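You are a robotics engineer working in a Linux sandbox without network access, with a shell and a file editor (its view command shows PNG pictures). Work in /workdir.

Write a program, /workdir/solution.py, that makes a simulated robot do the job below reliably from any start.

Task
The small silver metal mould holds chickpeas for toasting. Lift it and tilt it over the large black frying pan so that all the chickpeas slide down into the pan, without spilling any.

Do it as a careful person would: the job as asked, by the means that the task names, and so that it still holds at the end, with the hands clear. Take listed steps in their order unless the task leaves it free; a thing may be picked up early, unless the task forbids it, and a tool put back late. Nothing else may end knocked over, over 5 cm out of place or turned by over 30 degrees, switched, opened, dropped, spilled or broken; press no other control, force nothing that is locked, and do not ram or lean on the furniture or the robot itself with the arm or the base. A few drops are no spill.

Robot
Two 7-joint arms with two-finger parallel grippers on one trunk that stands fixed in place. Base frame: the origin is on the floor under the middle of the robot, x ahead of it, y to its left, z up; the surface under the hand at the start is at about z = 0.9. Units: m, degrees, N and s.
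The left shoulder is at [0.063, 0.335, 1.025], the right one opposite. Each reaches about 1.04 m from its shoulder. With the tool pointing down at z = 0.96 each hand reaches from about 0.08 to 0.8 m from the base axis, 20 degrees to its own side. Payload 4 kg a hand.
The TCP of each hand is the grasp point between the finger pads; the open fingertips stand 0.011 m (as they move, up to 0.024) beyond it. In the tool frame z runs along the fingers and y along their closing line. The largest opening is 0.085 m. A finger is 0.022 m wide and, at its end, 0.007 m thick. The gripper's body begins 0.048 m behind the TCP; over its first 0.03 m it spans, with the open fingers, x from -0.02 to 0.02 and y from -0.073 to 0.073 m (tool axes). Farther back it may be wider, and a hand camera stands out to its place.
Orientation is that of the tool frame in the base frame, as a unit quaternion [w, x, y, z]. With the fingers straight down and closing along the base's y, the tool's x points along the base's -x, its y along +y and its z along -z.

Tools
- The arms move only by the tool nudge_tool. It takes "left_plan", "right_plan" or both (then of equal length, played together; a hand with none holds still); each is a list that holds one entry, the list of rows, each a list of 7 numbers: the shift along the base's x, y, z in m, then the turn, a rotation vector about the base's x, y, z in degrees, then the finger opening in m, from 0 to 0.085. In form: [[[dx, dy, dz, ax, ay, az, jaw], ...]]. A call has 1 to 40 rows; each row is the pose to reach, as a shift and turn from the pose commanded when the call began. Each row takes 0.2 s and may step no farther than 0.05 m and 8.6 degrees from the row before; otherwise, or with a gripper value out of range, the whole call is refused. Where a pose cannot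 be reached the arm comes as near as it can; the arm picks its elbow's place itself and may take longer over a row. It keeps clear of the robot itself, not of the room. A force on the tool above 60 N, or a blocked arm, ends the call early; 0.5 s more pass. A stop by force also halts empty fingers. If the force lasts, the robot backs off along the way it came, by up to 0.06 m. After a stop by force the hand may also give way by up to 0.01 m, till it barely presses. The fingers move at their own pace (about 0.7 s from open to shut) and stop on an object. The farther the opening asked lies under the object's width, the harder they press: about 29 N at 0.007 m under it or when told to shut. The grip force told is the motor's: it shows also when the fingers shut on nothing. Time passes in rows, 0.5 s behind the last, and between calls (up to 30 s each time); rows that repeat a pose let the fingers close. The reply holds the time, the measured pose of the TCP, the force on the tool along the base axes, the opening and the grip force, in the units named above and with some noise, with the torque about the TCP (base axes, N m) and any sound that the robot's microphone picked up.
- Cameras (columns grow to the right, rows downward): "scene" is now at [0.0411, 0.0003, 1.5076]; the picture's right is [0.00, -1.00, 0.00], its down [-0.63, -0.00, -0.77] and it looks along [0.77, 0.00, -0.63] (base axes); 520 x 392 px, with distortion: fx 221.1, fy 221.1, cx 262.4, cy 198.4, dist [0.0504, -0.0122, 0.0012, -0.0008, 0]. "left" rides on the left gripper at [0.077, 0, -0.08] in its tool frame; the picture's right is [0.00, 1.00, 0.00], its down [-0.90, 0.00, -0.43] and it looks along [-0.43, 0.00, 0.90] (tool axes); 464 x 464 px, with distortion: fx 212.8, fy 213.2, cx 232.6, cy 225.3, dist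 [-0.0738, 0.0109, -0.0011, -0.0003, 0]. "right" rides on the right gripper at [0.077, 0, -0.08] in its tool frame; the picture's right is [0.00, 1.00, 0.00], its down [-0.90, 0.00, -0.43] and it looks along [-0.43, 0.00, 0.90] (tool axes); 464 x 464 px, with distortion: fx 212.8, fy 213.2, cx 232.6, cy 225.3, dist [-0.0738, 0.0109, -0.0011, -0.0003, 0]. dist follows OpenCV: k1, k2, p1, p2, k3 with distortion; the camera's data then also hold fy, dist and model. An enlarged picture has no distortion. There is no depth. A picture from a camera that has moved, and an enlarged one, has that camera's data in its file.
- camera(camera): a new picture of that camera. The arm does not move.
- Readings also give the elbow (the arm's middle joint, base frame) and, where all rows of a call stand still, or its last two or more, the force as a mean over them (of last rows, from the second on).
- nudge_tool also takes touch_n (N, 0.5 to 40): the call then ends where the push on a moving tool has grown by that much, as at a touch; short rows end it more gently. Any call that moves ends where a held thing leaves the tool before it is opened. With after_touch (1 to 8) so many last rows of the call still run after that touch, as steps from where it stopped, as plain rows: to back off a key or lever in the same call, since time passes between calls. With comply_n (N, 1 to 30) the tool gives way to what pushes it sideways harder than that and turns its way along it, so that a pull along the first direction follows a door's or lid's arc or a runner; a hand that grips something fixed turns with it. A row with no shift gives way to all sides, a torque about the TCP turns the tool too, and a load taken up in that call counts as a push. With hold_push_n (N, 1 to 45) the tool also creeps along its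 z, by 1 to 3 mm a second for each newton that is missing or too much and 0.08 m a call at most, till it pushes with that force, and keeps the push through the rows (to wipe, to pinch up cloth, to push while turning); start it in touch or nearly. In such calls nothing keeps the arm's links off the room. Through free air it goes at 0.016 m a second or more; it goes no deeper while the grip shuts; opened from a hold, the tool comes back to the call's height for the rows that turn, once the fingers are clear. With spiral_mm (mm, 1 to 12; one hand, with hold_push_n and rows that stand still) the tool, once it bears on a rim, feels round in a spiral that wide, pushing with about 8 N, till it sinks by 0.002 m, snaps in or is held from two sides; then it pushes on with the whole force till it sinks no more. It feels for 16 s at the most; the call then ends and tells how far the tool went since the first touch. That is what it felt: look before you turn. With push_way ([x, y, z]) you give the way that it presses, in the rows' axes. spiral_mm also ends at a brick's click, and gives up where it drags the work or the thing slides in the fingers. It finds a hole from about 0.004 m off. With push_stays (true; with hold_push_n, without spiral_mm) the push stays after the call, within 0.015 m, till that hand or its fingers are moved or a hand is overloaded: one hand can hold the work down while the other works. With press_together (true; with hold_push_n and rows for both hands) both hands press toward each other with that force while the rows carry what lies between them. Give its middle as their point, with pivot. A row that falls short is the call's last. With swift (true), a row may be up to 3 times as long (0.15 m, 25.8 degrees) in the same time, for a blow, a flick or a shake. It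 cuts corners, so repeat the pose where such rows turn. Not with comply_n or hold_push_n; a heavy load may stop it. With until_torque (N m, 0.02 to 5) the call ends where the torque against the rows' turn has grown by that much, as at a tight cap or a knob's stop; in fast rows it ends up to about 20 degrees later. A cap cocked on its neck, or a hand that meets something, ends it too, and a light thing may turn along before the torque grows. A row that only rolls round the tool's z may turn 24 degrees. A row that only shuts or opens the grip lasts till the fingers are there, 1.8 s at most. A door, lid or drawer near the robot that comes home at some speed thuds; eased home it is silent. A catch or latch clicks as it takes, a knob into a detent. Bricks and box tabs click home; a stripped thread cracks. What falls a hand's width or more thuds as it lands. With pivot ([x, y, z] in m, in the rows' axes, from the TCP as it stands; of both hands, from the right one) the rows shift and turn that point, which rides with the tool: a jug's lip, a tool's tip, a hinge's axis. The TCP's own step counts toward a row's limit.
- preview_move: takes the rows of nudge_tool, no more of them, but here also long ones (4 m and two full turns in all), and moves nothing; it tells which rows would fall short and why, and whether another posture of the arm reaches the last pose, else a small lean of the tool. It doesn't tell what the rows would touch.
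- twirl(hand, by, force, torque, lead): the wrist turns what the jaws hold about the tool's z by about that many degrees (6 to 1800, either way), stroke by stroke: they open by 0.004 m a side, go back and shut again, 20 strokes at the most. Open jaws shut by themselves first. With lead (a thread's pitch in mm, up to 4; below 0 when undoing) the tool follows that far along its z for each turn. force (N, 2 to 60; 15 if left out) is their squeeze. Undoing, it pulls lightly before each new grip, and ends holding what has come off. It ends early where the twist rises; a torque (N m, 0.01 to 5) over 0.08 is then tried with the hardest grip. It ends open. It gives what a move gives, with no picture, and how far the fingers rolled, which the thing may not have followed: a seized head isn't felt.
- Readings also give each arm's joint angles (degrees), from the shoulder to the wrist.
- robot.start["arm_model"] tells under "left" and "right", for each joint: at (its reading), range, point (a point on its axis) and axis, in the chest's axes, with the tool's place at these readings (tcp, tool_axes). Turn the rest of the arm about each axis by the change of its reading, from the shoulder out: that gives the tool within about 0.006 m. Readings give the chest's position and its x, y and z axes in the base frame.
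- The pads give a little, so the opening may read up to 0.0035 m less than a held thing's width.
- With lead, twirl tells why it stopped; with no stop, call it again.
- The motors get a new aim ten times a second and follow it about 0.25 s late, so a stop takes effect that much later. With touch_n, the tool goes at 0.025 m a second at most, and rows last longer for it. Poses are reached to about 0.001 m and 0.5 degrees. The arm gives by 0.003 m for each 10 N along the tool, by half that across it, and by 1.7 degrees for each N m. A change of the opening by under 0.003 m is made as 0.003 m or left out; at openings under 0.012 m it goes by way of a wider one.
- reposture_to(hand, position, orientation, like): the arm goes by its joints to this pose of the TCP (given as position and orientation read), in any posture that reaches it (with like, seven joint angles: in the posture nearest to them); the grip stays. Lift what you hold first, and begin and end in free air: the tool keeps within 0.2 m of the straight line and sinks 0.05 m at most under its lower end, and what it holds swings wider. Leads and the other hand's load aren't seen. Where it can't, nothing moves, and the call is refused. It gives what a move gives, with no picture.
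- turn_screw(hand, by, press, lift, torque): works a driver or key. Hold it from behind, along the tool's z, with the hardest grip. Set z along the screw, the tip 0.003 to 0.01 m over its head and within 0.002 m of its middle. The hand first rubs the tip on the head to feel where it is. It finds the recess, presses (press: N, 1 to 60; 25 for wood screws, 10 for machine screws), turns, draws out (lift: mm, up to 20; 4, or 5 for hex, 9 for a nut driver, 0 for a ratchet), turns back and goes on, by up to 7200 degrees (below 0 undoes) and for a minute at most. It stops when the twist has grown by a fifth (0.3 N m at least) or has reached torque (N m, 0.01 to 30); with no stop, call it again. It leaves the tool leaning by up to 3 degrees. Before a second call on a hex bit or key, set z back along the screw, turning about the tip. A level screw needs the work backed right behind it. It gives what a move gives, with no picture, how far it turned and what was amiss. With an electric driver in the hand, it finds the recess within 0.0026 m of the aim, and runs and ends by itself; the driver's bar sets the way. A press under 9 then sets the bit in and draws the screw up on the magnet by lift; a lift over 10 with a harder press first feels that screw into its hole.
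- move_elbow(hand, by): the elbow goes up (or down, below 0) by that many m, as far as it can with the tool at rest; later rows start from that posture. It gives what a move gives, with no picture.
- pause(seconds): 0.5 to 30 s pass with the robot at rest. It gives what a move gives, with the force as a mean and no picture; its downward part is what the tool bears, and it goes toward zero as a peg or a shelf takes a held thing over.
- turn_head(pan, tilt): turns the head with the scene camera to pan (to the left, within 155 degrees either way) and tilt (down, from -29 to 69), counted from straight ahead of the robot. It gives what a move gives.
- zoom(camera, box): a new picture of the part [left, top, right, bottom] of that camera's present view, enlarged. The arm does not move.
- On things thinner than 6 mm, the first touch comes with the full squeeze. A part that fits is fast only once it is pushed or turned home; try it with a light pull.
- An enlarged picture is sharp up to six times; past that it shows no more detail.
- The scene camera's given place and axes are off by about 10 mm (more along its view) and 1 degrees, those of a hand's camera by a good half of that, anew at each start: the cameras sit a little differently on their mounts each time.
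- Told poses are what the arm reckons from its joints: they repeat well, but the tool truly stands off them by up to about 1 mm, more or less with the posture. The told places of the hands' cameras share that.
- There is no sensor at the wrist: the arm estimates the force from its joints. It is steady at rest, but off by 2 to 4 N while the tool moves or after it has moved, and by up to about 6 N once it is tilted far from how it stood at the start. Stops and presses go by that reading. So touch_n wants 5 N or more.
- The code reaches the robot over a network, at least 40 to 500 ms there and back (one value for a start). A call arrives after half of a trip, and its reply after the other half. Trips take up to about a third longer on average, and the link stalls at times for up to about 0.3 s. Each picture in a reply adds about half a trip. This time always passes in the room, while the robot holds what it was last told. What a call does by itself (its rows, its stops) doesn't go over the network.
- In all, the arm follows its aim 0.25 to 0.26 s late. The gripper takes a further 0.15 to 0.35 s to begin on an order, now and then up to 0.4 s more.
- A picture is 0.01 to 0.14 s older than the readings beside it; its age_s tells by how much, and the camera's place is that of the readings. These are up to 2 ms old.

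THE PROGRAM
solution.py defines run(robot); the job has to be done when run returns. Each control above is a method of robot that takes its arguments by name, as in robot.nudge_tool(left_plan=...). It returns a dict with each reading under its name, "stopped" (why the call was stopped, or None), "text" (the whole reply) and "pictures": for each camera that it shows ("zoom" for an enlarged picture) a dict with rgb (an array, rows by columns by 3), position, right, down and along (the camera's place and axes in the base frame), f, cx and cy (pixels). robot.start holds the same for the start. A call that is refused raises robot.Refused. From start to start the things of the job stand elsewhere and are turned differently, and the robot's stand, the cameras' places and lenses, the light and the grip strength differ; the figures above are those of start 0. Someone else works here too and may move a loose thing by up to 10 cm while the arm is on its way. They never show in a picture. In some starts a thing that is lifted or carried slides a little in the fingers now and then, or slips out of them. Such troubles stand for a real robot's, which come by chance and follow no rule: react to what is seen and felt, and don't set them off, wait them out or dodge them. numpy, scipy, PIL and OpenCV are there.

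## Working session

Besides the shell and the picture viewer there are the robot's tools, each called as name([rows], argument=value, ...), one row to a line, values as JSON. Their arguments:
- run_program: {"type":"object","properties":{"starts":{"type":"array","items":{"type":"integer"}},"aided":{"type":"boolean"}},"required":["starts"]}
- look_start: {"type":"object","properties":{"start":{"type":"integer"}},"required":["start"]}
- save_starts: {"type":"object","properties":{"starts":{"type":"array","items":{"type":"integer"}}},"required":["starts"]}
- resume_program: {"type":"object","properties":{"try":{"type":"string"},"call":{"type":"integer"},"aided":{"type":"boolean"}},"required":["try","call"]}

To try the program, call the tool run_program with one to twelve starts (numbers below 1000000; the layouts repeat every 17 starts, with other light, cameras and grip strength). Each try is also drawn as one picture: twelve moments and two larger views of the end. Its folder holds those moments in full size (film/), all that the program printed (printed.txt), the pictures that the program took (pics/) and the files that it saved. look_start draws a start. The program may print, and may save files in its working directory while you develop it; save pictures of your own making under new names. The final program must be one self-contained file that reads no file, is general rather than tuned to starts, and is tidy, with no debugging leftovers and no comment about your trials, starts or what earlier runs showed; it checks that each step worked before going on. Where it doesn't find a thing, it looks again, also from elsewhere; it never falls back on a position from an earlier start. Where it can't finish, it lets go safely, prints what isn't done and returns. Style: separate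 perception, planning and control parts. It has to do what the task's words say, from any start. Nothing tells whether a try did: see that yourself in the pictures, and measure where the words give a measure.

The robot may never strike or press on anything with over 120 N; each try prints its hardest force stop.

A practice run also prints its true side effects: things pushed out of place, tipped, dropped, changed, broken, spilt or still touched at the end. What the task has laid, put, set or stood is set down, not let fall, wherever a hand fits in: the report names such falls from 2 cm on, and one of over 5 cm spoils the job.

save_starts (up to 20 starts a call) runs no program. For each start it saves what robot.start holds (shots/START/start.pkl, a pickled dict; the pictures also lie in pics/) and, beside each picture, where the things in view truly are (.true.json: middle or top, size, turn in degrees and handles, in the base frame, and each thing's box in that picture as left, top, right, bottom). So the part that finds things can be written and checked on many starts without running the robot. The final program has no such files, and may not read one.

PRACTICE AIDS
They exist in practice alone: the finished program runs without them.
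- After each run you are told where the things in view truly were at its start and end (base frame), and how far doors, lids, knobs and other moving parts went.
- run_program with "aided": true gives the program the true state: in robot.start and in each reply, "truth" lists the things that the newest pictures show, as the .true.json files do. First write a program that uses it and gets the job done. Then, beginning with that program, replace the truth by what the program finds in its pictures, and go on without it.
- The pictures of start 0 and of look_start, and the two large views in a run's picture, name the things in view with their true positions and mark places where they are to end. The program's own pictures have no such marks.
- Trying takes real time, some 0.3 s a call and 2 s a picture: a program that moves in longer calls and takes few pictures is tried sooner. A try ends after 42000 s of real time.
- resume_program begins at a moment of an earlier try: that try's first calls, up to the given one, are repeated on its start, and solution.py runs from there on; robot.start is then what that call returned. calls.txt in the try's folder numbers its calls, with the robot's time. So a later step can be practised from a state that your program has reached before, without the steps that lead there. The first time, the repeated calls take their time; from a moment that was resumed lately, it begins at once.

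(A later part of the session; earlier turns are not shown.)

run_program(starts=[2,5,11,17,18,20,22,31,33,35,36,37], aided=true)

```text
start 2: the program ran to its end; ended at 142 s after 60 calls; force stops 0; side effects: flanera tipped; picture: runs/022_start2/film.png
truly, at the start (base frame, m): flan mould middle [0.526, 0.39, 0.924], turned -162.0 degrees; large frying pan middle [0.787, -0.283, 0.951], turned -98.0 degrees; oven function knob middle [0.362, -0.223, 0.8], turned to 0.0 degrees (shut 0.0, open 180.0); dishwasher delay button middle [0.338, 0.176, 0.783], slid to -0.0 (shut 0.0, open 0.002); dishwasher half load button middle [0.338, 0.139, 0.783], slid to -0.0 (shut 0.0, open 0.002); oven temperature knob middle [0.362, -0.293, 0.8], turned to 0.0 degrees (shut 0.0, open 275.0)
truly, at the end (base frame, m): flan mould middle [0.76, -0.268, 0.938], turned 173.0 degrees; large frying pan middle [0.787, -0.283, 0.951], turned -98.0 degrees; dishwasher intensive button middle [0.338, 0.405, 0.783], slid to -0.0 (shut 0.0, open 0.002); dishwasher auto button middle [0.338, 0.437, 0.783], slid to -0.0 (shut 0.0, open 0.002); dishwasher quick button middle [0.338, 0.373, 0.783], slid to -0.0 (shut 0.0, open 0.002); dishwasher eco button middle [0.338, 0.469, 0.783], slid to -0.0 (shut 0.0, open 0.002); tongs arm middle [0.826, 0.439, 0.996], turned to 0.2 degrees (shut 0.0, open 18.0); dishwasher power button middle [0.338, 0.513, 0.783], slid to -0.0 (shut 0.0, open 0.002); kitchen tongs middle [0.854, 0.432, 1.02], turned 167.0 degrees; nylon scraper middle [0.841, 0.509, 1.011], turned 73.0 degrees; sponge middle [0.41, -0.75, 0.916]; wooden fork middle [0.852, 0.526, 1.029], turned 88.0 degrees; utensil crock middle [0.865, 0.493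, 0.97], turned -90.0 degrees; saucepan middle [0.551, -0.402, 0.967], turned 75.0 degrees; salt jar middle [0.888, 0.367, 0.959], turned -90.0 degrees; plastic cooking spoon middle [0.875, 0.537, 1.047], turned 101.0 degrees
truly, parts that move: oven function knob turns from 0 (shut) to 180 (open) degrees: 0 at the start, 0 to 0 on the way, 0 at the end; dishwasher delay button slides from 0 (shut) to 2 (open) mm: -0 at the start, -0 to -0 on the way, -0 at the end; dishwasher half load button slides from 0 (shut) to 2 (open) mm: -0 at the start, -0 to -0 on the way, -0 at the end; oven temperature knob turns from 0 (shut) to 275 (open) degrees: 0 at the start, 0 to 0 on the way, 0 at the end; front right ring knob turns from 0 (shut) to 240 (open) degrees: 0 at the start, 0 to 0 on the way, 0 at the end; back right ring knob turns from 0 (shut) to 240 (open) degrees: 0 at the start, 0 to 0 on the way, 0 at the end; microwave door turns from 0 (shut) to 100 (open) degrees: 0 at the start, 0 to 0 on the way, 0 at the end; back left ring knob turns from 0 (shut) to 240 (open) degrees: 0 at the start, 0 to 0 on the way, 0 at the end
The fingers span 66.7 mm of the mould.
The fingers span 75.7 mm of the mould.
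Some chickpeas are still in the mould.
Some chickpeas are still in the mould.
Some chickpeas are still in the mould.
Could not go on: some chickpeas do not leave the mould.
Could not go on: the hand's camera does not see the mould.
Not done: the chickpeas have not all been poured.
Not done: the mould has not been seen standing in its place again.

start 5: the program ran to its end; ended at 145 s after 60 calls; force stops 0; side effects: none; picture: runs/022_start5/film.png
truly, at the start (base frame, m): flan mould middle [0.497, 0.347, 0.924], turned 130.0 degrees; large frying pan middle [0.787, -0.283, 0.951], turned -98.0 degrees; oven function knob middle [0.362, -0.223, 0.8], turned to 0.0 degrees (shut 0.0, open 180.0); dishwasher start button middle [0.338, 0.041, 0.783], slid to -0.0 (shut 0.0, open 0.002); oven temperature knob middle [0.362, -0.293, 0.8], turned to 0.0 degrees (shut 0.0, open 275.0)
truly, at the end (base frame, m): flan mould middle [0.808, -0.258, 0.933], turned -42.0 degrees; large frying pan middle [0.787, -0.283, 0.951], turned -98.0 degrees; dishwasher quick button middle [0.338, 0.373, 0.783], slid to -0.0 (shut 0.0, open 0.002); dishwasher intensive button middle [0.338, 0.405, 0.783], slid to -0.0 (shut 0.0, open 0.002); dishwasher auto button middle [0.338, 0.437, 0.783], slid to -0.0 (shut 0.0, open 0.002); dishwasher eco button middle [0.338, 0.469, 0.783], slid to -0.0 (shut 0.0, open 0.002); dishwasher power button middle [0.338, 0.513, 0.783], slid to -0.0 (shut 0.0, open 0.002); sponge middle [0.41, -0.75, 0.916]; tongs arm middle [0.826, 0.439, 0.996], turned to 0.2 degrees (shut 0.0, open 18.0); dishwasher delay button middle [0.338, 0.176, 0.783], slid to -0.0 (shut 0.0, open 0.002); kitchen tongs middle [0.854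, 0.432, 1.02], turned 167.0 degrees; dishwasher half load button middle [0.338, 0.139, 0.783], slid to -0.0 (shut 0.0, open 0.002); saucepan middle [0.551, -0.402, 0.967], turned 75.0 degrees; nylon scraper middle [0.841, 0.509, 1.011], turned 73.0 degrees; utensil crock middle [0.865, 0.493, 0.97], turned -90.0 degrees; wooden fork middle [0.852, 0.526, 1.029], turned 88.0 degrees
truly, parts that move: oven function knob turns from 0 (shut) to 180 (open) degrees: 0 at the start, 0 to 0 on the way, 0 at the end; dishwasher start button slides from 0 (shut) to 2 (open) mm: -0 at the start, -0 to -0 on the way, -0 at the end; oven temperature knob turns from 0 (shut) to 275 (open) degrees: 0 at the start, 0 to 0 on the way, 0 at the end; front right ring knob turns from 0 (shut) to 240 (open) degrees: 0 at the start, 0 to 0 on the way, 0 at the end; microwave door turns from 0 (shut) to 100 (open) degrees: 0 at the start, 0 to 0 on the way, 0 at the end; back right ring knob turns from 0 (shut) to 240 (open) degrees: 0 at the start, 0 to 0 on the way, 0 at the end; back left ring knob turns from 0 (shut) to 240 (open) degrees: 0 at the start, 0 to 0 on the way, 0 at the end; tongs arm turns from 0 (shut) to 18 (open) degrees: 0.2 at the start, 0.2 to 0.2 on the way, 0.2 at the end
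The fingers span 67.6 mm of the mould.
The fingers span 75.6 mm of the mould.
Some chickpeas are still in the mould.
Some chickpeas are still in the mould.
Some chickpeas are still in the mould.
Could not go on: some chickpeas do not leave the mould.
Could not go on: the hand's camera does not see the mould.
Not done: the chickpeas have not all been poured.
Not done: the mould has not been seen standing in its place again.

start 11: the program ran to its end; ended at 181 s after 79 calls; force stops 0; side effects: none; picture: runs/022_start11/film.png
truly, at the start (base frame, m): flan mould middle [0.61, 0.135, 0.924], turned 4.0 degrees; large frying pan middle [0.787, -0.283, 0.951], turned -98.0 degrees; saucepan middle [0.551, -0.402, 0.967], turned 75.0 degrees; oven function knob middle [0.362, -0.223, 0.8], turned to 0.0 degrees (shut 0.0, open 180.0)
truly, at the end (base frame, m): flan mould middle [0.804, -0.246, 0.935], turned -124.0 degrees; large frying pan middle [0.787, -0.283, 0.951], turned -98.0 degrees; slotted turner middle [0.735, -0.075, 0.951], turned -49.0 degrees; dishwasher delay button middle [0.338, 0.176, 0.783], slid to -0.0 (shut 0.0, open 0.002); dishwasher half load button middle [0.338, 0.139, 0.783], slid to -0.0 (shut 0.0, open 0.002); tongs arm middle [0.826, 0.439, 0.996], turned to 0.2 degrees (shut 0.0, open 18.0); salt jar middle [0.888, 0.367, 0.959], turned -90.0 degrees; kitchen tongs middle [0.854, 0.432, 1.02], turned 167.0 degrees; dishwasher start button middle [0.338, 0.041, 0.783], slid to -0.0 (shut 0.0, open 0.002); sponge middle [0.41, -0.75, 0.916]; saucepan middle [0.551, -0.402, 0.967], turned 75.0 degrees; dishwasher quick button middle [0.338, 0.373, 0.783], slid to -0.0 (shut 0.0, open 0.002);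 nylon serving spoon middle [0.89, 0.457, 1.044], turned -53.0 degrees; nylon scraper middle [0.841, 0.509, 1.011], turned 73.0 degrees; utensil crock middle [0.865, 0.493, 0.97], turned -90.0 degrees; dishwasher intensive button middle [0.338, 0.405, 0.783], slid to -0.0 (shut 0.0, open 0.002)
truly, parts that move: oven function knob turns from 0 (shut) to 180 (open) degrees: 0 at the start, 0 to 0 on the way, 0 at the end; front right ring knob turns from 0 (shut) to 240 (open) degrees: 0 at the start, 0 to 0 on the way, 0 at the end; back right ring knob turns from 0 (shut) to 240 (open) degrees: 0 at the start, 0 to 0 on the way, 0 at the end; tongs arm turns from 0 (shut) to 18 (open) degrees: 0.2 at the start, 0.2 to 0.2 on the way, 0.2 at the end; dishwasher quick button slides from 0 (shut) to 2 (open) mm: -0 at the start, -0 to -0 on the way, -0 at the end; dishwasher intensive button slides from 0 (shut) to 2 (open) mm: -0 at the start, -0 to -0 on the way, -0 at the end; dishwasher auto button slides from 0 (shut) to 2 (open) mm: -0 at the start, -0 to -0 on the way, -0 at the end; dishwasher eco button slides from 0 (shut) to 2 (open) mm: -0 at the start, -0 to -0 on the way, -0 at the end
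The fingers span 65.5 mm of the mould.
The fingers span 75.6 mm of the mould.
Setback: the pictures of the pan do not agree.
Setback: the hand's camera does not see the pan where it was expected.
Setback: the left arm was stopped: stopped in row 2 (left hand): the held thing left the tool; the commanded pose is now the measured one.
Some chickpeas are still in the mould.
Some chickpeas are still in the mould.
Some chickpeas are still in the mould.
Could not go on: some chickpeas do not leave the mould.
Could not go on: the hand's camera does not see the mould.
Not done: the chickpeas have not all been poured.
Not done: the mould has not been seen standing in its place again.

start 17: the program ran to its end; ended at 125 s after 51 calls; force stops 0; side effects: none; picture: runs/022_start17/film.png
truly, at the start (base frame, m): flan mould middle [0.452, 0.338, 0.924], turned -121.0 degrees; large frying pan middle [0.837, -0.283, 0.951], turned -98.0 degrees; oven function knob middle [0.412, -0.223, 0.8], turned to 0.0 degrees (shut 0.0, open 180.0); dishwasher delay button middle [0.388, 0.176, 0.783], slid to -0.0 (shut 0.0, open 0.002); dishwasher half load button middle [0.388, 0.139, 0.783], slid to -0.0 (shut 0.0, open 0.002); dishwasher start button middle [0.388, 0.041, 0.783], slid to -0.0 (shut 0.0, open 0.002)
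truly, at the end (base frame, m): flan mould middle [0.452, 0.334, 0.924], turned -122.0 degrees; large frying pan middle [0.837, -0.283, 0.951], turned -98.0 degrees; sponge middle [0.46, -0.75, 0.916]; dishwasher quick button middle [0.388, 0.373, 0.783], slid to -0.0 (shut 0.0, open 0.002); dishwasher intensive button middle [0.388, 0.405, 0.783], slid to -0.0 (shut 0.0, open 0.002); dishwasher auto button middle [0.388, 0.437, 0.783], slid to -0.0 (shut 0.0, open 0.002); saucepan middle [0.601, -0.402, 0.967], turned 75.0 degrees; dishwasher eco button middle [0.388, 0.469, 0.783], slid to -0.0 (shut 0.0, open 0.002); dishwasher delay button middle [0.388, 0.176, 0.783], slid to -0.0 (shut 0.0, open 0.002); front right ring knob middle [0.412, -0.58, 0.8], turned to 0.0 degrees (shut 0.0, open 240.0); dishwasher power button middle [0.388, 0.513, 0.783], slid to -0.0 (shut 0.0, open 0.002); back right ring knob middle [0.412, -0.511, 0.8], turned to 0.0 degrees (shut 0.0, open 240.0); dishwasher half load button middle [0.388, 0.139, 0.783], slid to -0.0 (shut 0.0, open 0.002); tongs arm middle [0.876, 0.439, 0.996], turned to 0.2 degrees (shut 0.0, open 18.0); microwave door middle [0.578, -0.934, 1.051], turned to 0.0 degrees (shut 0.0, open 100.0); back left ring knob middle [0.412, -0.442, 0.8], turned to 0.0 degrees (shut 0.0, open 240.0)
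truly, parts that move: oven function knob turns from 0 (shut) to 180 (open) degrees: 0 at the start, 0 to 0 on the way, 0 at the end; dishwasher delay button slides from 0 (shut) to 2 (open) mm: -0 at the start, -0 to -0 on the way, -0 at the end; dishwasher half load button slides from 0 (shut) to 2 (open) mm: -0 at the start, -0 to -0 on the way, -0 at the end; dishwasher start button slides from 0 (shut) to 2 (open) mm: -0 at the start, -0 to -0 on the way, -0 at the end; front right ring knob turns from 0 (shut) to 240 (open) degrees: 0 at the start, 0 to 0 on the way, 0 at the end; back right ring knob turns from 0 (shut) to 240 (open) degrees: 0 at the start, 0 to 0 on the way, 0 at the end; microwave door turns from 0 (shut) to 100 (open) degrees: 0 at the start, 0 to 0 on the way, 0 at the end; back left ring knob turns from 0 (shut) to 240 (open) degrees: 0 at the start, 0 to 0 on the way, 0 at the end
The fingers span 67.5 mm of the mould.
The fingers span 75.6 mm of the mould.
debug 23.0 0.00
The mould is empty and the chickpeas lie in the pan.

start 18: the program ran to its end; ended at 156 s after 63 calls; force stops 0; side effects: none; picture: runs/022_start18/film.png
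truly, at the start (base frame, m): flan mould middle [0.481, 0.423, 0.924], turned 116.0 degrees; large frying pan middle [0.787, -0.233, 0.951], turned -98.0 degrees; oven function knob middle [0.362, -0.173, 0.8], turned to 0.0 degrees (shut 0.0, open 180.0); saucepan middle [0.551, -0.352, 0.967], turned 75.0 degrees; oven temperature knob middle [0.362, -0.243, 0.8], turned to 0.0 degrees (shut 0.0, open 275.0)
truly, at the end (base frame, m): flan mould middle [0.806, -0.206, 0.933], turned -47.0 degrees; large frying pan middle [0.787, -0.233, 0.951], turned -98.0 degrees; dishwasher quick button middle [0.338, 0.423, 0.783], slid to -0.0 (shut 0.0, open 0.002); dishwasher intensive button middle [0.338, 0.455, 0.783], slid to -0.0 (shut 0.0, open 0.002); dishwasher auto button middle [0.338, 0.487, 0.783], slid to -0.0 (shut 0.0, open 0.002); dishwasher eco button middle [0.338, 0.519, 0.783], slid to -0.0 (shut 0.0, open 0.002); dishwasher power button middle [0.338, 0.563, 0.783], slid to -0.0 (shut 0.0, open 0.002); sponge middle [0.41, -0.7, 0.916]; dishwasher delay button middle [0.338, 0.226, 0.783], slid to -0.0 (shut 0.0, open 0.002); dishwasher half load button middle [0.338, 0.189, 0.783], slid to -0.0 (shut 0.0, open 0.002); tongs arm middle [0.826, 0.489, 0.996], turned to 0.2 degrees (shut 0.0, open 18.0); microwave door middle [0.528, -0.884, 1.051], turned to 0.0 degrees (shut 0.0, open 100.0); kitchen tongs middle [0.854, 0.482, 1.02], turned 167.0 degrees; saucepan middle [0.551, -0.352, 0.967], turned 75.0 degrees; nylon scraper middle [0.841, 0.559, 1.011], turned 73.0 degrees; front right ring knob middle [0.362, -0.53, 0.8], turned to 0.0 degrees (shut 0.0, open 240.0)
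truly, parts that move: oven function knob turns from 0 (shut) to 180 (open) degrees: 0 at the start, 0 to 0 on the way, 0 at the end; oven temperature knob turns from 0 (shut) to 275 (open) degrees: 0 at the start, 0 to 0 on the way, 0 at the end; microwave door turns from 0 (shut) to 100 (open) degrees: 0 at the start, 0 to 0 on the way, 0 at the end; front right ring knob turns from 0 (shut) to 240 (open) degrees: 0 at the start, 0 to 0 on the way, 0 at the end; back right ring knob turns from 0 (shut) to 240 (open) degrees: 0 at the start, 0 to 0 on the way, 0 at the end; tongs arm turns from 0 (shut) to 18 (open) degrees: 0.2 at the start, 0.2 to 0.2 on the way, 0.2 at the end; dishwasher quick button slides from 0 (shut) to 2 (open) mm: -0 at the start, -0 to -0 on the way, -0 at the end; dishwasher delay button slides from 0 (shut) to 2 (open) mm: -0 at the start, -0 to -0 on the way, -0 at the end
The fingers span 73.3 mm of the mould.
The fingers span 65.5 mm of the mould.
The fingers span 75.6 mm of the mould.
Some chickpeas are still in the mould.
Some chickpeas are still in the mould.
Some chickpeas are still in the mould.
Could not go on: some chickpeas do not leave the mould.
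Could not go on: the hand's camera does not see the mould.
Not done: the chickpeas have not all been poured.
Not done: the mould has not been seen standing in its place again.

start 20: the program ran to its end; ended at 170 s after 63 calls; force stops 0; side effects: none; picture: runs/022_start20/film.png
truly, at the start (base frame, m): flan mould middle [0.44, 0.217, 0.924], turned -99.0 degrees; large frying pan middle [0.837, -0.283, 0.951], turned -98.0 degrees; oven function knob middle [0.412, -0.223, 0.8], turned to 0.0 degrees (shut 0.0, open 180.0); dishwasher half load button middle [0.388, 0.139, 0.783], slid to -0.0 (shut 0.0, open 0.002); dishwasher delay button middle [0.388, 0.176, 0.783], slid to -0.0 (shut 0.0, open 0.002); dishwasher start button middle [0.388, 0.041, 0.783], slid to -0.0 (shut 0.0, open 0.002); oven temperature knob middle [0.412, -0.293, 0.8], turned to 0.0 degrees (shut 0.0, open 275.0)
truly, at the end (base frame, m): flan mould middle [0.839, -0.244, 0.933], turned 148.0 degrees; large frying pan middle [0.837, -0.283, 0.951], turned -98.0 degrees; dishwasher delay button middle [0.388, 0.176, 0.783], slid to -0.0 (shut 0.0, open 0.002); dishwasher half load button middle [0.388, 0.139, 0.783], slid to -0.0 (shut 0.0, open 0.002); dishwasher quick button middle [0.388, 0.373, 0.783], slid to -0.0 (shut 0.0, open 0.002); dishwasher intensive button middle [0.388, 0.405, 0.783], slid to -0.0 (shut 0.0, open 0.002); dishwasher auto button middle [0.388, 0.437, 0.783], slid to -0.0 (shut 0.0, open 0.002); dishwasher start button middle [0.388, 0.041, 0.783], slid to -0.0 (shut 0.0, open 0.002); dishwasher eco button middle [0.388, 0.469, 0.783], slid to -0.0 (shut 0.0, open 0.002); dishwasher power button middle [0.388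, 0.513, 0.783], slid to -0.0 (shut 0.0, open 0.002); sponge middle [0.46, -0.75, 0.916]; saucepan middle [0.601, -0.402, 0.967], turned 75.0 degrees; front right ring knob middle [0.412, -0.58, 0.8], turned to 0.0 degrees (shut 0.0, open 240.0); back right ring knob middle [0.412, -0.511, 0.8], turned to 0.0 degrees (shut 0.0, open 240.0); back left ring knob middle [0.412, -0.442, 0.8], turned to 0.0 degrees (shut 0.0, open 240.0)
truly, parts that move: oven function knob turns from 0 (shut) to 180 (open) degrees: 0 at the start, 0 to 0 on the way, 0 at the end; dishwasher half load button slides from 0 (shut) to 2 (open) mm: -0 at the start, -0 to -0 on the way, -0 at the end; dishwasher delay button slides from 0 (shut) to 2 (open) mm: -0 at the start, -0 to -0 on the way, -0 at the end; dishwasher start button slides from 0 (shut) to 2 (open) mm: -0 at the start, -0 to -0 on the way, -0 at the end; oven temperature knob turns from 0 (shut) to 275 (open) degrees: 0 at the start, 0 to 0 on the way, 0 at the end; front right ring knob turns from 0 (shut) to 240 (open) degrees: 0 at the start, 0 to 0 on the way, 0 at the end; back right ring knob turns from 0 (shut) to 240 (open) degrees: 0 at the start, 0 to 0 on the way, 0 at the end; back left ring knob turns from 0 (shut) to 240 (open) degrees: 0 at the start, 0 to 0 on the way, 0 at the end
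The fingers span 73.3 mm of the mould.
The fingers span 65.7 mm of the mould.
The fingers span 75.6 mm of the mould.
Some chickpeas are still in the mould.
Some chickpeas are still in the mould.
Some chickpeas are still in the mould.
Could not go on: some chickpeas do not leave the mould.
Could not go on: the hand's camera does not see the mould.
Not done: the chickpeas have not all been poured.
Not done: the mould has not been seen standing in its place again.

start 22: the program ran to its end; ended at 144 s after 60 calls; force stops 0; side effects: none; picture: runs/022_start22/film.png
truly, at the start (base frame, m): flan mould middle [0.497, 0.347, 0.924], turned 130.0 degrees; large frying pan middle [0.787, -0.283, 0.951], turned -98.0 degrees; oven function knob middle [0.362, -0.223, 0.8], turned to 0.0 degrees (shut 0.0, open 180.0); dishwasher delay button middle [0.338, 0.176, 0.783], slid to -0.0 (shut 0.0, open 0.002); dishwasher half load button middle [0.338, 0.139, 0.783], slid to -0.0 (shut 0.0, open 0.002); oven temperature knob middle [0.362, -0.293, 0.8], turned to 0.0 degrees (shut 0.0, open 275.0); saucepan middle [0.551, -0.402, 0.967], turned 75.0 degrees; dishwasher start button middle [0.338, 0.041, 0.783], slid to -0.0 (shut 0.0, open 0.002)
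truly, at the end (base frame, m): flan mould middle [0.766, -0.218, 0.933], turned -178.0 degrees; large frying pan middle [0.787, -0.283, 0.951], turned -98.0 degrees; dishwasher quick button middle [0.338, 0.373, 0.783], slid to -0.0 (shut 0.0, open 0.002); dishwasher intensive button middle [0.338, 0.405, 0.783], slid to -0.0 (shut 0.0, open 0.002); dishwasher auto button middle [0.338, 0.437, 0.783], slid to -0.0 (shut 0.0, open 0.002); dishwasher eco button middle [0.338, 0.469, 0.783], slid to -0.0 (shut 0.0, open 0.002); dishwasher power button middle [0.338, 0.513, 0.783], slid to -0.0 (shut 0.0, open 0.002); tongs arm middle [0.826, 0.439, 0.996], turned to 0.2 degrees (shut 0.0, open 18.0); dishwasher delay button middle [0.338, 0.176, 0.783], slid to -0.0 (shut 0.0, open 0.002); sponge middle [0.41, -0.75, 0.916]; kitchen tongs middle [0.854, 0.432, 1.02], turned 167.0 degrees; dishwasher half load button middle [0.338, 0.139, 0.783], slid to -0.0 (shut 0.0, open 0.002); saucepan middle [0.551, -0.402, 0.967], turned 75.0 degrees; nylon scraper middle [0.841, 0.509, 1.011], turned 73.0 degrees; utensil crock middle [0.865, 0.493, 0.97], turned -90.0 degrees; wooden fork middle [0.852, 0.526, 1.029], turned 88.0 degrees
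truly, parts that move: oven function knob turns from 0 (shut) to 180 (open) degrees: 0 at the start, 0 to 0 on the way, 0 at the end; dishwasher delay button slides from 0 (shut) to 2 (open) mm: -0 at the start, -0 to -0 on the way, -0 at the end; dishwasher half load button slides from 0 (shut) to 2 (open) mm: -0 at the start, -0 to -0 on the way, -0 at the end; oven temperature knob turns from 0 (shut) to 275 (open) degrees: 0 at the start, 0 to 0 on the way, 0 at the end; dishwasher start button slides from 0 (shut) to 2 (open) mm: -0 at the start, -0 to -0 on the way, -0 at the end; front right ring knob turns from 0 (shut) to 240 (open) degrees: 0 at the start, 0 to 0 on the way, 0 at the end; back right ring knob turns from 0 (shut) to 240 (open) degrees: 0 at the start, 0 to 0 on the way, 0 at the end; back left ring knob turns from 0 (shut) to 240 (open) degrees: 0 at the start, 0 to 0 on the way, 0 at the end
The fingers span 72.4 mm of the mould.
The fingers span 75.6 mm of the mould.
Some chickpeas are still in the mould.
Some chickpeas are still in the mould.
Some chickpeas are still in the mould.
Could not go on: some chickpeas do not leave the mould.
Could not go on: the hand's camera does not see the mould.
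Not done: the chickpeas have not all been poured.
Not done: the mould has not been seen standing in its place again.

start 31: the program ran to its end; ended at 163 s after 60 calls; force stops 0; side effects: flanera tipped; spilled 1 ml, and the words allow no drop; picture: runs/022_start31/film.png
truly, at the start (base frame, m): flan mould middle [0.646, 0.161, 0.924], turned -115.0 degrees; large frying pan middle [0.837, -0.333, 0.951], turned -98.0 degrees; oven function knob middle [0.412, -0.273, 0.8], turned to 0.0 degrees (shut 0.0, open 180.0); oven temperature knob middle [0.412, -0.343, 0.8], turned to 0.0 degrees (shut 0.0, open 275.0)
truly, at the end (base frame, m): flan mould middle [0.648, 0.106, 0.931], turned -123.0 degrees; large frying pan middle [0.837, -0.333, 0.951], turned -98.0 degrees; tongs arm middle [0.876, 0.389, 0.996], turned to 0.2 degrees (shut 0.0, open 18.0); kitchen tongs middle [0.904, 0.382, 1.02], turned 167.0 degrees; salt jar middle [0.938, 0.317, 0.959], turned -90.0 degrees; dishwasher delay button middle [0.388, 0.126, 0.783], slid to -0.0 (shut 0.0, open 0.002); dishwasher half load button middle [0.388, 0.089, 0.783], slid to -0.0 (shut 0.0, open 0.002); dishwasher quick button middle [0.388, 0.323, 0.783], slid to -0.0 (shut 0.0, open 0.002); nylon scraper middle [0.891, 0.46, 1.011], turned 73.0 degrees; utensil crock middle [0.915, 0.443, 0.97], turned -90.0 degrees; nylon serving spoon middle [0.94, 0.407, 1.044], turned -53.0 degrees; dishwasher intensive button middle [0.388, 0.355, 0.783], slid to -0.0 (shut 0.0, open 0.002); slotted turner middle [0.785, -0.125, 0.951], turned -49.0 degrees; dishwasher start button middle [0.388, -0.009, 0.783], slid to -0.0 (shut 0.0, open 0.002); dishwasher auto button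 middle [0.388, 0.387, 0.783], slid to -0.0 (shut 0.0, open 0.002); wooden fork middle [0.902, 0.476, 1.029], turned 88.0 degrees
truly, parts that move: oven function knob turns from 0 (shut) to 180 (open) degrees: 0 at the start, 0 to 0 on the way, 0 at the end; oven temperature knob turns from 0 (shut) to 275 (open) degrees: 0 at the start, 0 to 0 on the way, 0 at the end; back right ring knob turns from 0 (shut) to 240 (open) degrees: 0 at the start, 0 to 0 on the way, 0 at the end; back left ring knob turns from 0 (shut) to 240 (open) degrees: 0 at the start, 0 to 0 on the way, 0 at the end; front right ring knob turns from 0 (shut) to 240 (open) degrees: 0 at the start, 0 to 0 on the way, 0 at the end; front left ring knob turns from 0 (shut) to 240 (open) degrees: 0 at the start, 0 to 0 on the way, 0 at the end; dishwasher quick button slides from 0 (shut) to 2 (open) mm: -0 at the start, -0 to -0 on the way, -0 at the end; dishwasher intensive button slides from 0 (shut) to 2 (open) mm: -0 at the start, -0 to -0 on the way, -0 at the end
The fingers span 67.3 mm of the mould.
The fingers span 75.2 mm of the mould.
Setback: the left arm was stopped: stopped in row 5 (left hand): the held thing left the tool; the commanded pose is now the measured one.
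Some chickpeas are still in the mould.
Some chickpeas are still in the mould.
Some chickpeas are still in the mould.
Could not go on: some chickpeas do not leave the mould.
Could not go on: the hand's camera does not see the mould.
Not done: the chickpeas have not all been poured.
Not done: the mould has not been seen standing in its place again.

start 33: the program ran to its end; ended at 112 s after 54 calls; force stops 0; side effects: none; picture: runs/022_start33/film.png
truly, at the start (base frame, m): flan mould middle [0.659, 0.317, 0.924], turned -168.0 degrees; large frying pan middle [0.837, -0.283, 0.951], turned -98.0 degrees; oven function knob middle [0.412, -0.223, 0.8], turned to 0.0 degrees (shut 0.0, open 180.0); dishwasher power button middle [0.388, 0.513, 0.783], slid to -0.0 (shut 0.0, open 0.002); oven temperature knob middle [0.412, -0.293, 0.8], turned to 0.0 degrees (shut 0.0, open 275.0)
truly, at the end (base frame, m): flan mould middle [0.66, 0.317, 0.924], turned -167.0 degrees; large frying pan middle [0.837, -0.283, 0.951], turned -98.0 degrees; sponge middle [0.46, -0.75, 0.916]; dishwasher quick button middle [0.388, 0.373, 0.783], slid to -0.0 (shut 0.0, open 0.002); dishwasher intensive button middle [0.388, 0.405, 0.783], slid to -0.0 (shut 0.0, open 0.002); dishwasher auto button middle [0.388, 0.437, 0.783], slid to -0.0 (shut 0.0, open 0.002); saucepan middle [0.601, -0.402, 0.967], turned 75.0 degrees; dishwasher eco button middle [0.388, 0.469, 0.783], slid to -0.0 (shut 0.0, open 0.002); dishwasher delay button middle [0.388, 0.176, 0.783], slid to -0.0 (shut 0.0, open 0.002); front right ring knob middle [0.412, -0.58, 0.8], turned to 0.0 degrees (shut 0.0, open 240.0); dishwasher power button middle [0.388, 0.513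, 0.783], slid to -0.0 (shut 0.0, open 0.002); back right ring knob middle [0.412, -0.511, 0.8], turned to 0.0 degrees (shut 0.0, open 240.0); dishwasher half load button middle [0.388, 0.139, 0.783], slid to -0.0 (shut 0.0, open 0.002); tongs arm middle [0.876, 0.439, 0.996], turned to 0.2 degrees (shut 0.0, open 18.0); back left ring knob middle [0.412, -0.442, 0.8], turned to 0.0 degrees (shut 0.0, open 240.0)
truly, parts that move: oven function knob turns from 0 (shut) to 180 (open) degrees: 0 at the start, 0 to 0 on the way, 0 at the end; dishwasher power button slides from 0 (shut) to 2 (open) mm: -0 at the start, -0 to -0 on the way, -0 at the end; oven temperature knob turns from 0 (shut) to 275 (open) degrees: 0 at the start, 0 to 0 on the way, 0 at the end; front right ring knob turns from 0 (shut) to 240 (open) degrees: 0 at the start, 0 to 0 on the way, 0 at the end; back right ring knob turns from 0 (shut) to 240 (open) degrees: 0 at the start, 0 to 0 on the way, 0 at the end; back left ring knob turns from 0 (shut) to 240 (open) degrees: 0 at the start, 0 to 0 on the way, 0 at the end; dishwasher eco button slides from 0 (shut) to 2 (open) mm: -0 at the start, -0 to -0 on the way, -0 at the end; dishwasher quick button slides from 0 (shut) to 2 (open) mm: -0 at the start, -0 to -0 on the way, -0 at the end
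The fingers span 73.2 mm of the mould.
The fingers span 65.6 mm of the mould.
The fingers span 75.6 mm of the mould.
debug 22.9 0.00
The mould is empty and the chickpeas lie in the pan.

start 35: the program ran to its end; ended at 158 s after 63 calls; force stops 0; side effects: none; picture: runs/022_start35/film.png
truly, at the start (base frame, m): flan mould middle [0.481, 0.423, 0.924], turned 116.0 degrees; large frying pan middle [0.787, -0.233, 0.951], turned -98.0 degrees; oven function knob middle [0.362, -0.173, 0.8], turned to 0.0 degrees (shut 0.0, open 180.0); dishwasher delay button middle [0.338, 0.226, 0.783], slid to -0.0 (shut 0.0, open 0.002); dishwasher half load button middle [0.338, 0.189, 0.783], slid to -0.0 (shut 0.0, open 0.002); dishwasher quick button middle [0.338, 0.423, 0.783], slid to -0.0 (shut 0.0, open 0.002); dishwasher start button middle [0.338, 0.091, 0.783], slid to -0.0 (shut 0.0, open 0.002)
truly, at the end (base frame, m): flan mould middle [0.814, -0.202, 0.933], turned -51.0 degrees; large frying pan middle [0.787, -0.233, 0.951], turned -98.0 degrees; dishwasher quick button middle [0.338, 0.423, 0.783], slid to -0.0 (shut 0.0, open 0.002); dishwasher intensive button middle [0.338, 0.455, 0.783], slid to -0.0 (shut 0.0, open 0.002); dishwasher auto button middle [0.338, 0.487, 0.783], slid to -0.0 (shut 0.0, open 0.002); dishwasher eco button middle [0.338, 0.519, 0.783], slid to -0.0 (shut 0.0, open 0.002); dishwasher power button middle [0.338, 0.563, 0.783], slid to -0.0 (shut 0.0, open 0.002); sponge middle [0.41, -0.7, 0.916]; dishwasher delay button middle [0.338, 0.226, 0.783], slid to -0.0 (shut 0.0, open 0.002); microwave door middle [0.528, -0.884, 1.051], turned to 0.0 degrees (shut 0.0, open 100.0); dishwasher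 half load button middle [0.338, 0.189, 0.783], slid to -0.0 (shut 0.0, open 0.002); tongs arm middle [0.826, 0.489, 0.996], turned to 0.2 degrees (shut 0.0, open 18.0); kitchen tongs middle [0.854, 0.482, 1.02], turned 167.0 degrees; saucepan middle [0.551, -0.352, 0.967], turned 75.0 degrees; nylon scraper middle [0.841, 0.559, 1.011], turned 73.0 degrees; front right ring knob middle [0.362, -0.53, 0.8], turned to 0.0 degrees (shut 0.0, open 240.0)
truly, parts that move: oven function knob turns from 0 (shut) to 180 (open) degrees: 0 at the start, 0 to 0 on the way, 0 at the end; dishwasher delay button slides from 0 (shut) to 2 (open) mm: -0 at the start, -0 to -0 on the way, -0 at the end; dishwasher half load button slides from 0 (shut) to 2 (open) mm: -0 at the start, -0 to -0 on the way, -0 at the end; dishwasher quick button slides from 0 (shut) to 2 (open) mm: -0 at the start, -0 to -0 on the way, -0 at the end; dishwasher start button slides from 0 (shut) to 2 (open) mm: -0 at the start, -0 to -0 on the way, -0 at the end; microwave door turns from 0 (shut) to 100 (open) degrees: 0 at the start, 0 to 0 on the way, 0 at the end; front right ring knob turns from 0 (shut) to 240 (open) degrees: 0 at the start, 0 to 0 on the way, 0 at the end; back right ring knob turns from 0 (shut) to 240 (open) degrees: 0 at the start, 0 to 0 on the way, 0 at the end
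The fingers span 72.8 mm of the mould.
The fingers span 65.6 mm of the mould.
The fingers span 75.6 mm of the mould.
Some chickpeas are still in the mould.
Some chickpeas are still in the mould.
Some chickpeas are still in the mould.
Could not go on: some chickpeas do not leave the mould.
Could not go on: the hand's camera does not see the mould.
Not done: the chickpeas have not all been poured.
Not done: the mould has not been seen standing in its place again.

start 36: the program ran to its end; ended at 148 s after 60 calls; force stops 0; side effects: flanera tipped; picture: runs/022_start36/film.png
truly, at the start (base frame, m): flan mould middle [0.526, 0.39, 0.924], turned -162.0 degrees; large frying pan middle [0.787, -0.283, 0.951], turned -98.0 degrees; oven function knob middle [0.362, -0.223, 0.8], turned to 0.0 degrees (shut 0.0, open 180.0); dishwasher delay button middle [0.338, 0.176, 0.783], slid to -0.0 (shut 0.0, open 0.002); dishwasher half load button middle [0.338, 0.139, 0.783], slid to -0.0 (shut 0.0, open 0.002); oven temperature knob middle [0.362, -0.293, 0.8], turned to 0.0 degrees (shut 0.0, open 275.0); dishwasher start button middle [0.338, 0.041, 0.783], slid to -0.0 (shut 0.0, open 0.002)
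truly, at the end (base frame, m): flan mould middle [0.789, -0.276, 0.938], turned 173.0 degrees; large frying pan middle [0.787, -0.283, 0.951], turned -98.0 degrees; dishwasher intensive button middle [0.338, 0.405, 0.783], slid to -0.0 (shut 0.0, open 0.002); dishwasher auto button middle [0.338, 0.437, 0.783], slid to -0.0 (shut 0.0, open 0.002); dishwasher quick button middle [0.338, 0.373, 0.783], slid to -0.0 (shut 0.0, open 0.002); dishwasher eco button middle [0.338, 0.469, 0.783], slid to -0.0 (shut 0.0, open 0.002); tongs arm middle [0.826, 0.439, 0.996], turned to 0.2 degrees (shut 0.0, open 18.0); dishwasher power button middle [0.338, 0.513, 0.783], slid to -0.0 (shut 0.0, open 0.002); kitchen tongs middle [0.854, 0.432, 1.02], turned 167.0 degrees; nylon scraper middle [0.841, 0.509, 1.011], turned 73.0 degrees; sponge middle [0.41, -0.75, 0.916]; wooden fork middle [0.852, 0.526, 1.029], turned 88.0 degrees; utensil crock middle [0.865, 0.493, 0.97], turned -90.0 degrees; saucepan middle [0.551, -0.402, 0.967], turned 75.0 degrees; salt jar middle [0.888, 0.367, 0.959], turned -90.0 degrees; dishwasher delay button middle [0.338, 0.176, 0.783], slid to -0.0 (shut 0.0, open 0.002)
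truly, parts that move: oven function knob turns from 0 (shut) to 180 (open) degrees: 0 at the start, 0 to 0 on the way, 0 at the end; dishwasher delay button slides from 0 (shut) to 2 (open) mm: -0 at the start, -0 to -0 on the way, -0 at the end; dishwasher half load button slides from 0 (shut) to 2 (open) mm: -0 at the start, -0 to -0 on the way, -0 at the end; oven temperature knob turns from 0 (shut) to 275 (open) degrees: 0 at the start, 0 to 0 on the way, 0 at the end; dishwasher start button slides from 0 (shut) to 2 (open) mm: -0 at the start, -0 to -0 on the way, -0 at the end; front right ring knob turns from 0 (shut) to 240 (open) degrees: 0 at the start, 0 to 0 on the way, 0 at the end; back right ring knob turns from 0 (shut) to 240 (open) degrees: 0 at the start, 0 to 0 on the way, 0 at the end; microwave door turns from 0 (shut) to 100 (open) degrees: 0 at the start, 0 to 0 on the way, 0 at the end
The fingers span 65.6 mm of the mould.
The fingers span 75.7 mm of the mould.
Some chickpeas are still in the mould.
Some chickpeas are still in the mould.
Some chickpeas are still in the mould.
Could not go on: some chickpeas do not leave the mould.
Could not go on: the hand's camera does not see the mould.
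Not done: the chickpeas have not all been poured.
Not done: the mould has not been seen standing in its place again.

start 37: the program ran to its end; ended at 105 s after 54 calls; force stops 0; side effects: none; picture: runs/022_start37/film.png
truly, at the start (base frame, m): flan mould middle [0.44, 0.217, 0.924], turned -99.0 degrees; large frying pan middle [0.837, -0.283, 0.951], turned -98.0 degrees; oven function knob middle [0.412, -0.223, 0.8], turned to 0.0 degrees (shut 0.0, open 180.0); oven temperature knob middle [0.412, -0.293, 0.8], turned to 0.0 degrees (shut 0.0, open 275.0)
truly, at the end (base frame, m): flan mould middle [0.44, 0.215, 0.924], turned -99.0 degrees; large frying pan middle [0.837, -0.283, 0.951], turned -98.0 degrees; sponge middle [0.46, -0.75, 0.916]; dishwasher quick button middle [0.388, 0.373, 0.783], slid to -0.0 (shut 0.0, open 0.002); dishwasher intensive button middle [0.388, 0.405, 0.783], slid to -0.0 (shut 0.0, open 0.002); dishwasher auto button middle [0.388, 0.437, 0.783], slid to -0.0 (shut 0.0, open 0.002); dishwasher eco button middle [0.388, 0.469, 0.783], slid to -0.0 (shut 0.0, open 0.002); saucepan middle [0.601, -0.402, 0.967], turned 75.0 degrees; dishwasher delay button middle [0.388, 0.176, 0.783], slid to -0.0 (shut 0.0, open 0.002); dishwasher power button middle [0.388, 0.513, 0.783], slid to -0.0 (shut 0.0, open 0.002); front right ring knob middle [0.412, -0.58, 0.8], turned to 0.0 degrees (shut 0.0, open 240.0); back right ring knob middle [0.412, -0.511, 0.8], turned to 0.0 degrees (shut 0.0, open 240.0); dishwasher half load button middle [0.388, 0.139, 0.783], slid to -0.0 (shut 0.0, open 0.002); tongs arm middle [0.876, 0.439, 0.996], turned to 0.2 degrees (shut 0.0, open 18.0); back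 left ring knob middle [0.412, -0.442, 0.8], turned to 0.0 degrees (shut 0.0, open 240.0)
truly, parts that move: oven function knob turns from 0 (shut) to 180 (open) degrees: 0 at the start, 0 to 0 on the way, 0 at the end; oven temperature knob turns from 0 (shut) to 275 (open) degrees: 0 at the start, 0 to 0 on the way, 0 at the end; front right ring knob turns from 0 (shut) to 240 (open) degrees: 0 at the start, 0 to 0 on the way, 0 at the end; back right ring knob turns from 0 (shut) to 240 (open) degrees: 0 at the start, 0 to 0 on the way, 0 at the end; back left ring knob turns from 0 (shut) to 240 (open) degrees: 0 at the start, 0 to 0 on the way, 0 at the end; dishwasher quick button slides from 0 (shut) to 2 (open) mm: -0 at the start, -0 to -0 on the way, -0 at the end; dishwasher intensive button slides from 0 (shut) to 2 (open) mm: -0 at the start, -0 to -0 on the way, -0 at the end; dishwasher auto button slides from 0 (shut) to 2 (open) mm: -0 at the start, -0 to -0 on the way, -0 at the end
The fingers span 73.3 mm of the mould.
The fingers span 65.5 mm of the mould.
The fingers span 75.6 mm of the mould.
debug 19.3 0.00
The mould is empty and the chickpeas lie in the pan.
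```

```bash
cd /workdir; cp dev/v3.py solution.py; for s in 2 31 11; do echo == $s; awk '/jaw7[34]/' runs/022_start$s/out.txt | cut -c1-130 | head -16; done; echo; for s in 5 17 18 20 22 33 35 36 37; do echo == $s;  awk '/jaw7[34]/' runs/022_start$s/out.txt | cut -c1-100 | sed -n 6,8p; done
```

```text
== 2
1.6 l p[ 322.  194. 1207.] up90 jaw74.2 gap74.3 F0 m[-204.  196.  283.] t0 
53.7 l p[528. 386. 946.] up15 jaw74.2 gap75.7 F0 m[-22.  -0.   1.] t0 
55.9 l p[ 527.  386. 1091.] up16 jaw74.2 gap75.7 F2 m[-22.  -1.   0.] t0 
59.9 l p[ 582.  -62. 1112.] up15 jaw74.2 gap75.7 F1 m[-22.   0.   0.] t0 
64.7 l p[ 770. -214. 1042.] up49 jaw74.2 gap75.7 F1 m[-22.  -0.   1.] t34 
70.0 l p[ 765. -213.  978.] up85 jaw74.2 gap75.7 F1 m[-18.  -1.   9.] t61 
72.2 l p[ 764. -213.  990.] up136 jaw74.2 gap75.7 F2 m[10. -1. 16.] t30 
74.0 l p[ 765. -212.  990.] up136 jaw74.2 gap75.7 F1 m[11. -1. 16.] t29 
80.8 l p[ 764. -213. 1058.] up15 jaw74.2 gap75.7 F1 m[-18.  -1.  10.] t23 
83.3 l p[ 765. -213. 1043.] up49 jaw74.2 gap75.7 F1 m[-19.  -1.   8.] t25 
88.5 l p[ 765. -213.  978.] up84 jaw74.2 gap75.7 F2 m[-18.  -0.  11.] t61 
90.7 l p[ 764. -213.  990.] up136 jaw74.2 gap75.7 F1 m[10. -1. 18.] t29 
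94.0 l p[ 765. -213. 1028.] up154 jaw74.2 gap75.7 F1 m[18. -1. 11.] t21 
95.8 l p[ 765. -213. 1028.] up154 jaw74.2 gap75.7 F2 m[18. -1. 11.] t21 
102.7 l p[ 765. -213. 1058.] up15 jaw74.2 gap75.2 F1 m[-20.  -0.  11.] t18 
105.1 l p[ 766. -212. 1042.] up49 jaw74.2 gap75.2 F1 m[-21.  -1.   9.] t25 
== 31
1.5 l p[ 349.  141. 1236.] up90 jaw74.2 gap74.5 F0 m[-297.   21.  312.] t0 
64.1 l p[647. 157. 946.] up15 jaw73.7 gap75.2 F3 m[-22.   0.   3.] t0 stopped in row 3 (left hand): the held thing left the tool; 
65.9 l p[ 646.  157. 1029.] up15 jaw73.7 gap74.0 F1 m[-81.  11.  74.] t77 stopped in row 5 (left hand): the held thing left the to
67.6 l p[ 646.  158. 1090.] up15 jaw73.7 gap74.0 F0 m[-141.   12.   90.] t76 
70.5 l p[ 630. -116. 1112.] up15 jaw73.7 gap74.0 F0 m[-207. -185.  -73.] t76 
75.8 l p[ 804. -252. 1043.] up44 jaw73.7 gap74.0 F0 m[-339.  -15. -223.] t76 
81.9 l p[ 803. -253.  978.] up83 jaw73.7 gap74.0 F0 m[-175.  220. -276.] t76 
84.3 l p[ 802. -253.  994.] up134 jaw73.7 gap74.0 F0 m[ 140.  257. -267.] t76 
86.4 l p[ 802. -253.  994.] up134 jaw73.7 gap74.0 F0 m[ 140.  256. -267.] t76 
93.1 l p[ 803. -253. 1055.] up15 jaw73.7 gap74.0 F0 m[-208. -185. -302.] t76 
96.2 l p[ 801. -254. 1041.] up44 jaw73.7 gap74.0 F0 m[-338.  -17. -224.] t76 
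101.5 l p[ 803. -252.  977.] up83 jaw73.7 gap74.0 F0 m[-176.  219. -276.] t76 
103.9 l p[ 803. -253.  995.] up134 jaw73.7 gap74.0 F0 m[ 140.  258. -266.] t76 
107.8 l p[ 802. -253. 1025.] up153 jaw73.7 gap74.0 F0 m[ 201.  185. -294.] t76 
110.0 l p[ 802. -253. 1026.] up153 jaw73.7 gap74.0 F0 m[ 202.  185. -294.] t76 
116.5 l p[ 802. -253. 1056.] up15 jaw73.7 gap74.0 F0 m[-209. -185. -300.] t76 
== 11
1.6 l p[ 345.  152. 1238.] up90 jaw74.2 gap74.5 F0 m[-265.  -17.  314.] t0 
52.9 l p[610. 132. 946.] up15 jaw74.1 gap75.6 F3 m[-21.  -0.   4.] t0 
55.1 l p[ 610.  132. 1090.] up15 jaw74.1 gap75.6 F2 m[-21.   0.   3.] t0 
58.4 l p[ 615.  -72. 1112.] up15 jaw74.1 gap75.6 F2 m[-22.   0.   3.] t0 
62.9 l p[ 767. -214. 1042.] up48 jaw74.1 gap75.6 F2 m[-21.   0.   4.] t36 
64.4 l p[ 766. -214. 1090.] up48 jaw74.1 gap75.6 F2 m[-21.  -0.   3.] t36 
67.0 l p[ 612.  -86. 1112.] up15 jaw74.1 gap75.6 F2 m[-21.   0.   3.] t0 
71.0 l p[ 673. -184. 1042.] up48 jaw74.1 gap75.6 F3 m[-21.  -0.   3.] t36 
72.3 l p[ 673. -184. 1089.] up48 jaw74.1 gap75.6 F3 m[-21.  -0.   3.] t36 
75.2 l p[ 505.  -42. 1112.] up15 jaw74.1 gap75.6 F2 m[-21.   0.   3.] t0 
80.5 l p[ 766. -213. 1042.] up49 jaw74.1 gap75.6 F2 m[-21.  -0.   3.] t36 
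85.8 l p[ 765. -214.  976.] up85 jaw74.1 gap75.6 F2 m[-21.   1.   3.] t75 
88.7 l p[ 766. -214.  989.] up136 jaw74.1 gap75.6 F23 m[-10.  -1.  18.] t78 
89.4 l p[ 766. -214.  989.] up136 jaw74.1 gap78.4 F2 m[ 7.  7. 73.] t4 stopped in row 2 (left hand): the held thing left the tool;
91.2 l p[ 765. -214. 1090.] up136 jaw74.1 gap74.5 F0 m[ 79.  34. 138.] t4 
100.7 l p[ 592.  -78. 1111.] up15 jaw74.1 gap74.5 F0 m[-100.    1.  307.] t4 

== 5
72.3 l p[ 764. -215.  976.] up84 jaw74.1 gap75.6 F2 m[-24.  -1.   1.] t75 
75.1 l p[ 763. -215.  988.] up136 jaw74.1 gap77.6 F0 m[-7.  5. 22.] t74 
76.9 l p[ 763. -215.  988.] up136 jaw74.1 gap74.8 F0 m[ 2.  2. 83.] t0 
== 17
85.4 l p[ 814. -214.  983.] up84 jaw74.1 gap75.6 F4 m[-20.   1.   5.] t75 
87.8 l p[ 814. -215.  996.] up135 jaw74.1 gap75.6 F4 m[-20.  -0.   4.] t122 
90.0 l p[ 815. -215.  997.] up135 jaw74.1 gap75.6 F4 m[-19.  -0.   5.] t121 
== 18
77.9 l p[ 767. -164.  974.] up84 jaw74.1 gap75.6 F2 m[-19.  -2.   2.] t75 
80.8 l p[ 768. -164.  986.] up136 jaw74.1 gap83.5 F2 m[ 6. -3. 78.] t0 
82.7 l p[ 768. -164.  986.] up136 jaw74.1 gap74.3 F0 m[ 6. -3. 77.] t0 
== 20
90.2 l p[ 816. -214.  978.] up84 jaw74.1 gap75.6 F2 m[-22.  -0.   4.] t75 
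92.5 l p[ 816. -215.  992.] up135 jaw74.1 gap75.6 F2 m[-0. -0. 21.] t57 
94.6 l p[ 815. -215.  993.] up135 jaw74.1 gap75.6 F2 m[ 4. -0. 21.] t48 
== 22
72.4 l p[ 766. -214.  977.] up84 jaw74.1 gap75.6 F3 m[-22.   0.   3.] t75 
74.7 l p[ 766. -213.  989.] up136 jaw74.1 gap75.6 F3 m[ 1.  0. 21.] t54 
76.4 l p[ 766. -213.  990.] up136 jaw74.1 gap75.6 F2 m[ 4. -0. 21.] t47 
== 33
77.4 l p[ 817. -214.  979.] up84 jaw74.1 gap75.6 F4 m[-22.  -1.   4.] t75 
79.6 l p[ 817. -214.  994.] up135 jaw74.1 gap75.6 F3 m[-22.   0.   5.] t122 
81.5 l p[ 817. -214.  994.] up135 jaw74.1 gap75.6 F3 m[-22.  -0.   4.] t122 
== 35
81.9 l p[ 767. -164.  979.] up85 jaw74.1 gap75.6 F2 m[-21.   2.   3.] t76 
84.7 l p[ 767. -163.  991.] up136 jaw74.1 gap75.6 F41 m[-12.  -0.  14.] t92 
86.6 l p[ 767. -163.  991.] up136 jaw74.1 gap74.4 F0 m[ 4.  5. 84.] t0 
== 36
73.7 l p[ 767. -211.  980.] up84 jaw74.2 gap75.7 F2 m[-21.   0.   1.] t74 
75.9 l p[ 767. -211.  992.] up136 jaw74.2 gap75.7 F2 m[ 1. -1. 20.] t52 
77.8 l p[ 766. -212.  992.] up136 jaw74.2 gap75.7 F2 m[ 4. -2. 20.] t46 
== 37
74.8 l p[ 814. -214.  980.] up84 jaw74.1 gap75.6 F3 m[-22.   0.   4.] t75 
76.8 l p[ 814. -215.  994.] up135 jaw74.1 gap75.6 F3 m[-21.   2.   4.] t122 
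78.6 l p[ 814. -216.  994.] up135 jaw74.1 gap75.6 F3 m[-21.   1.   4.] t122 
```

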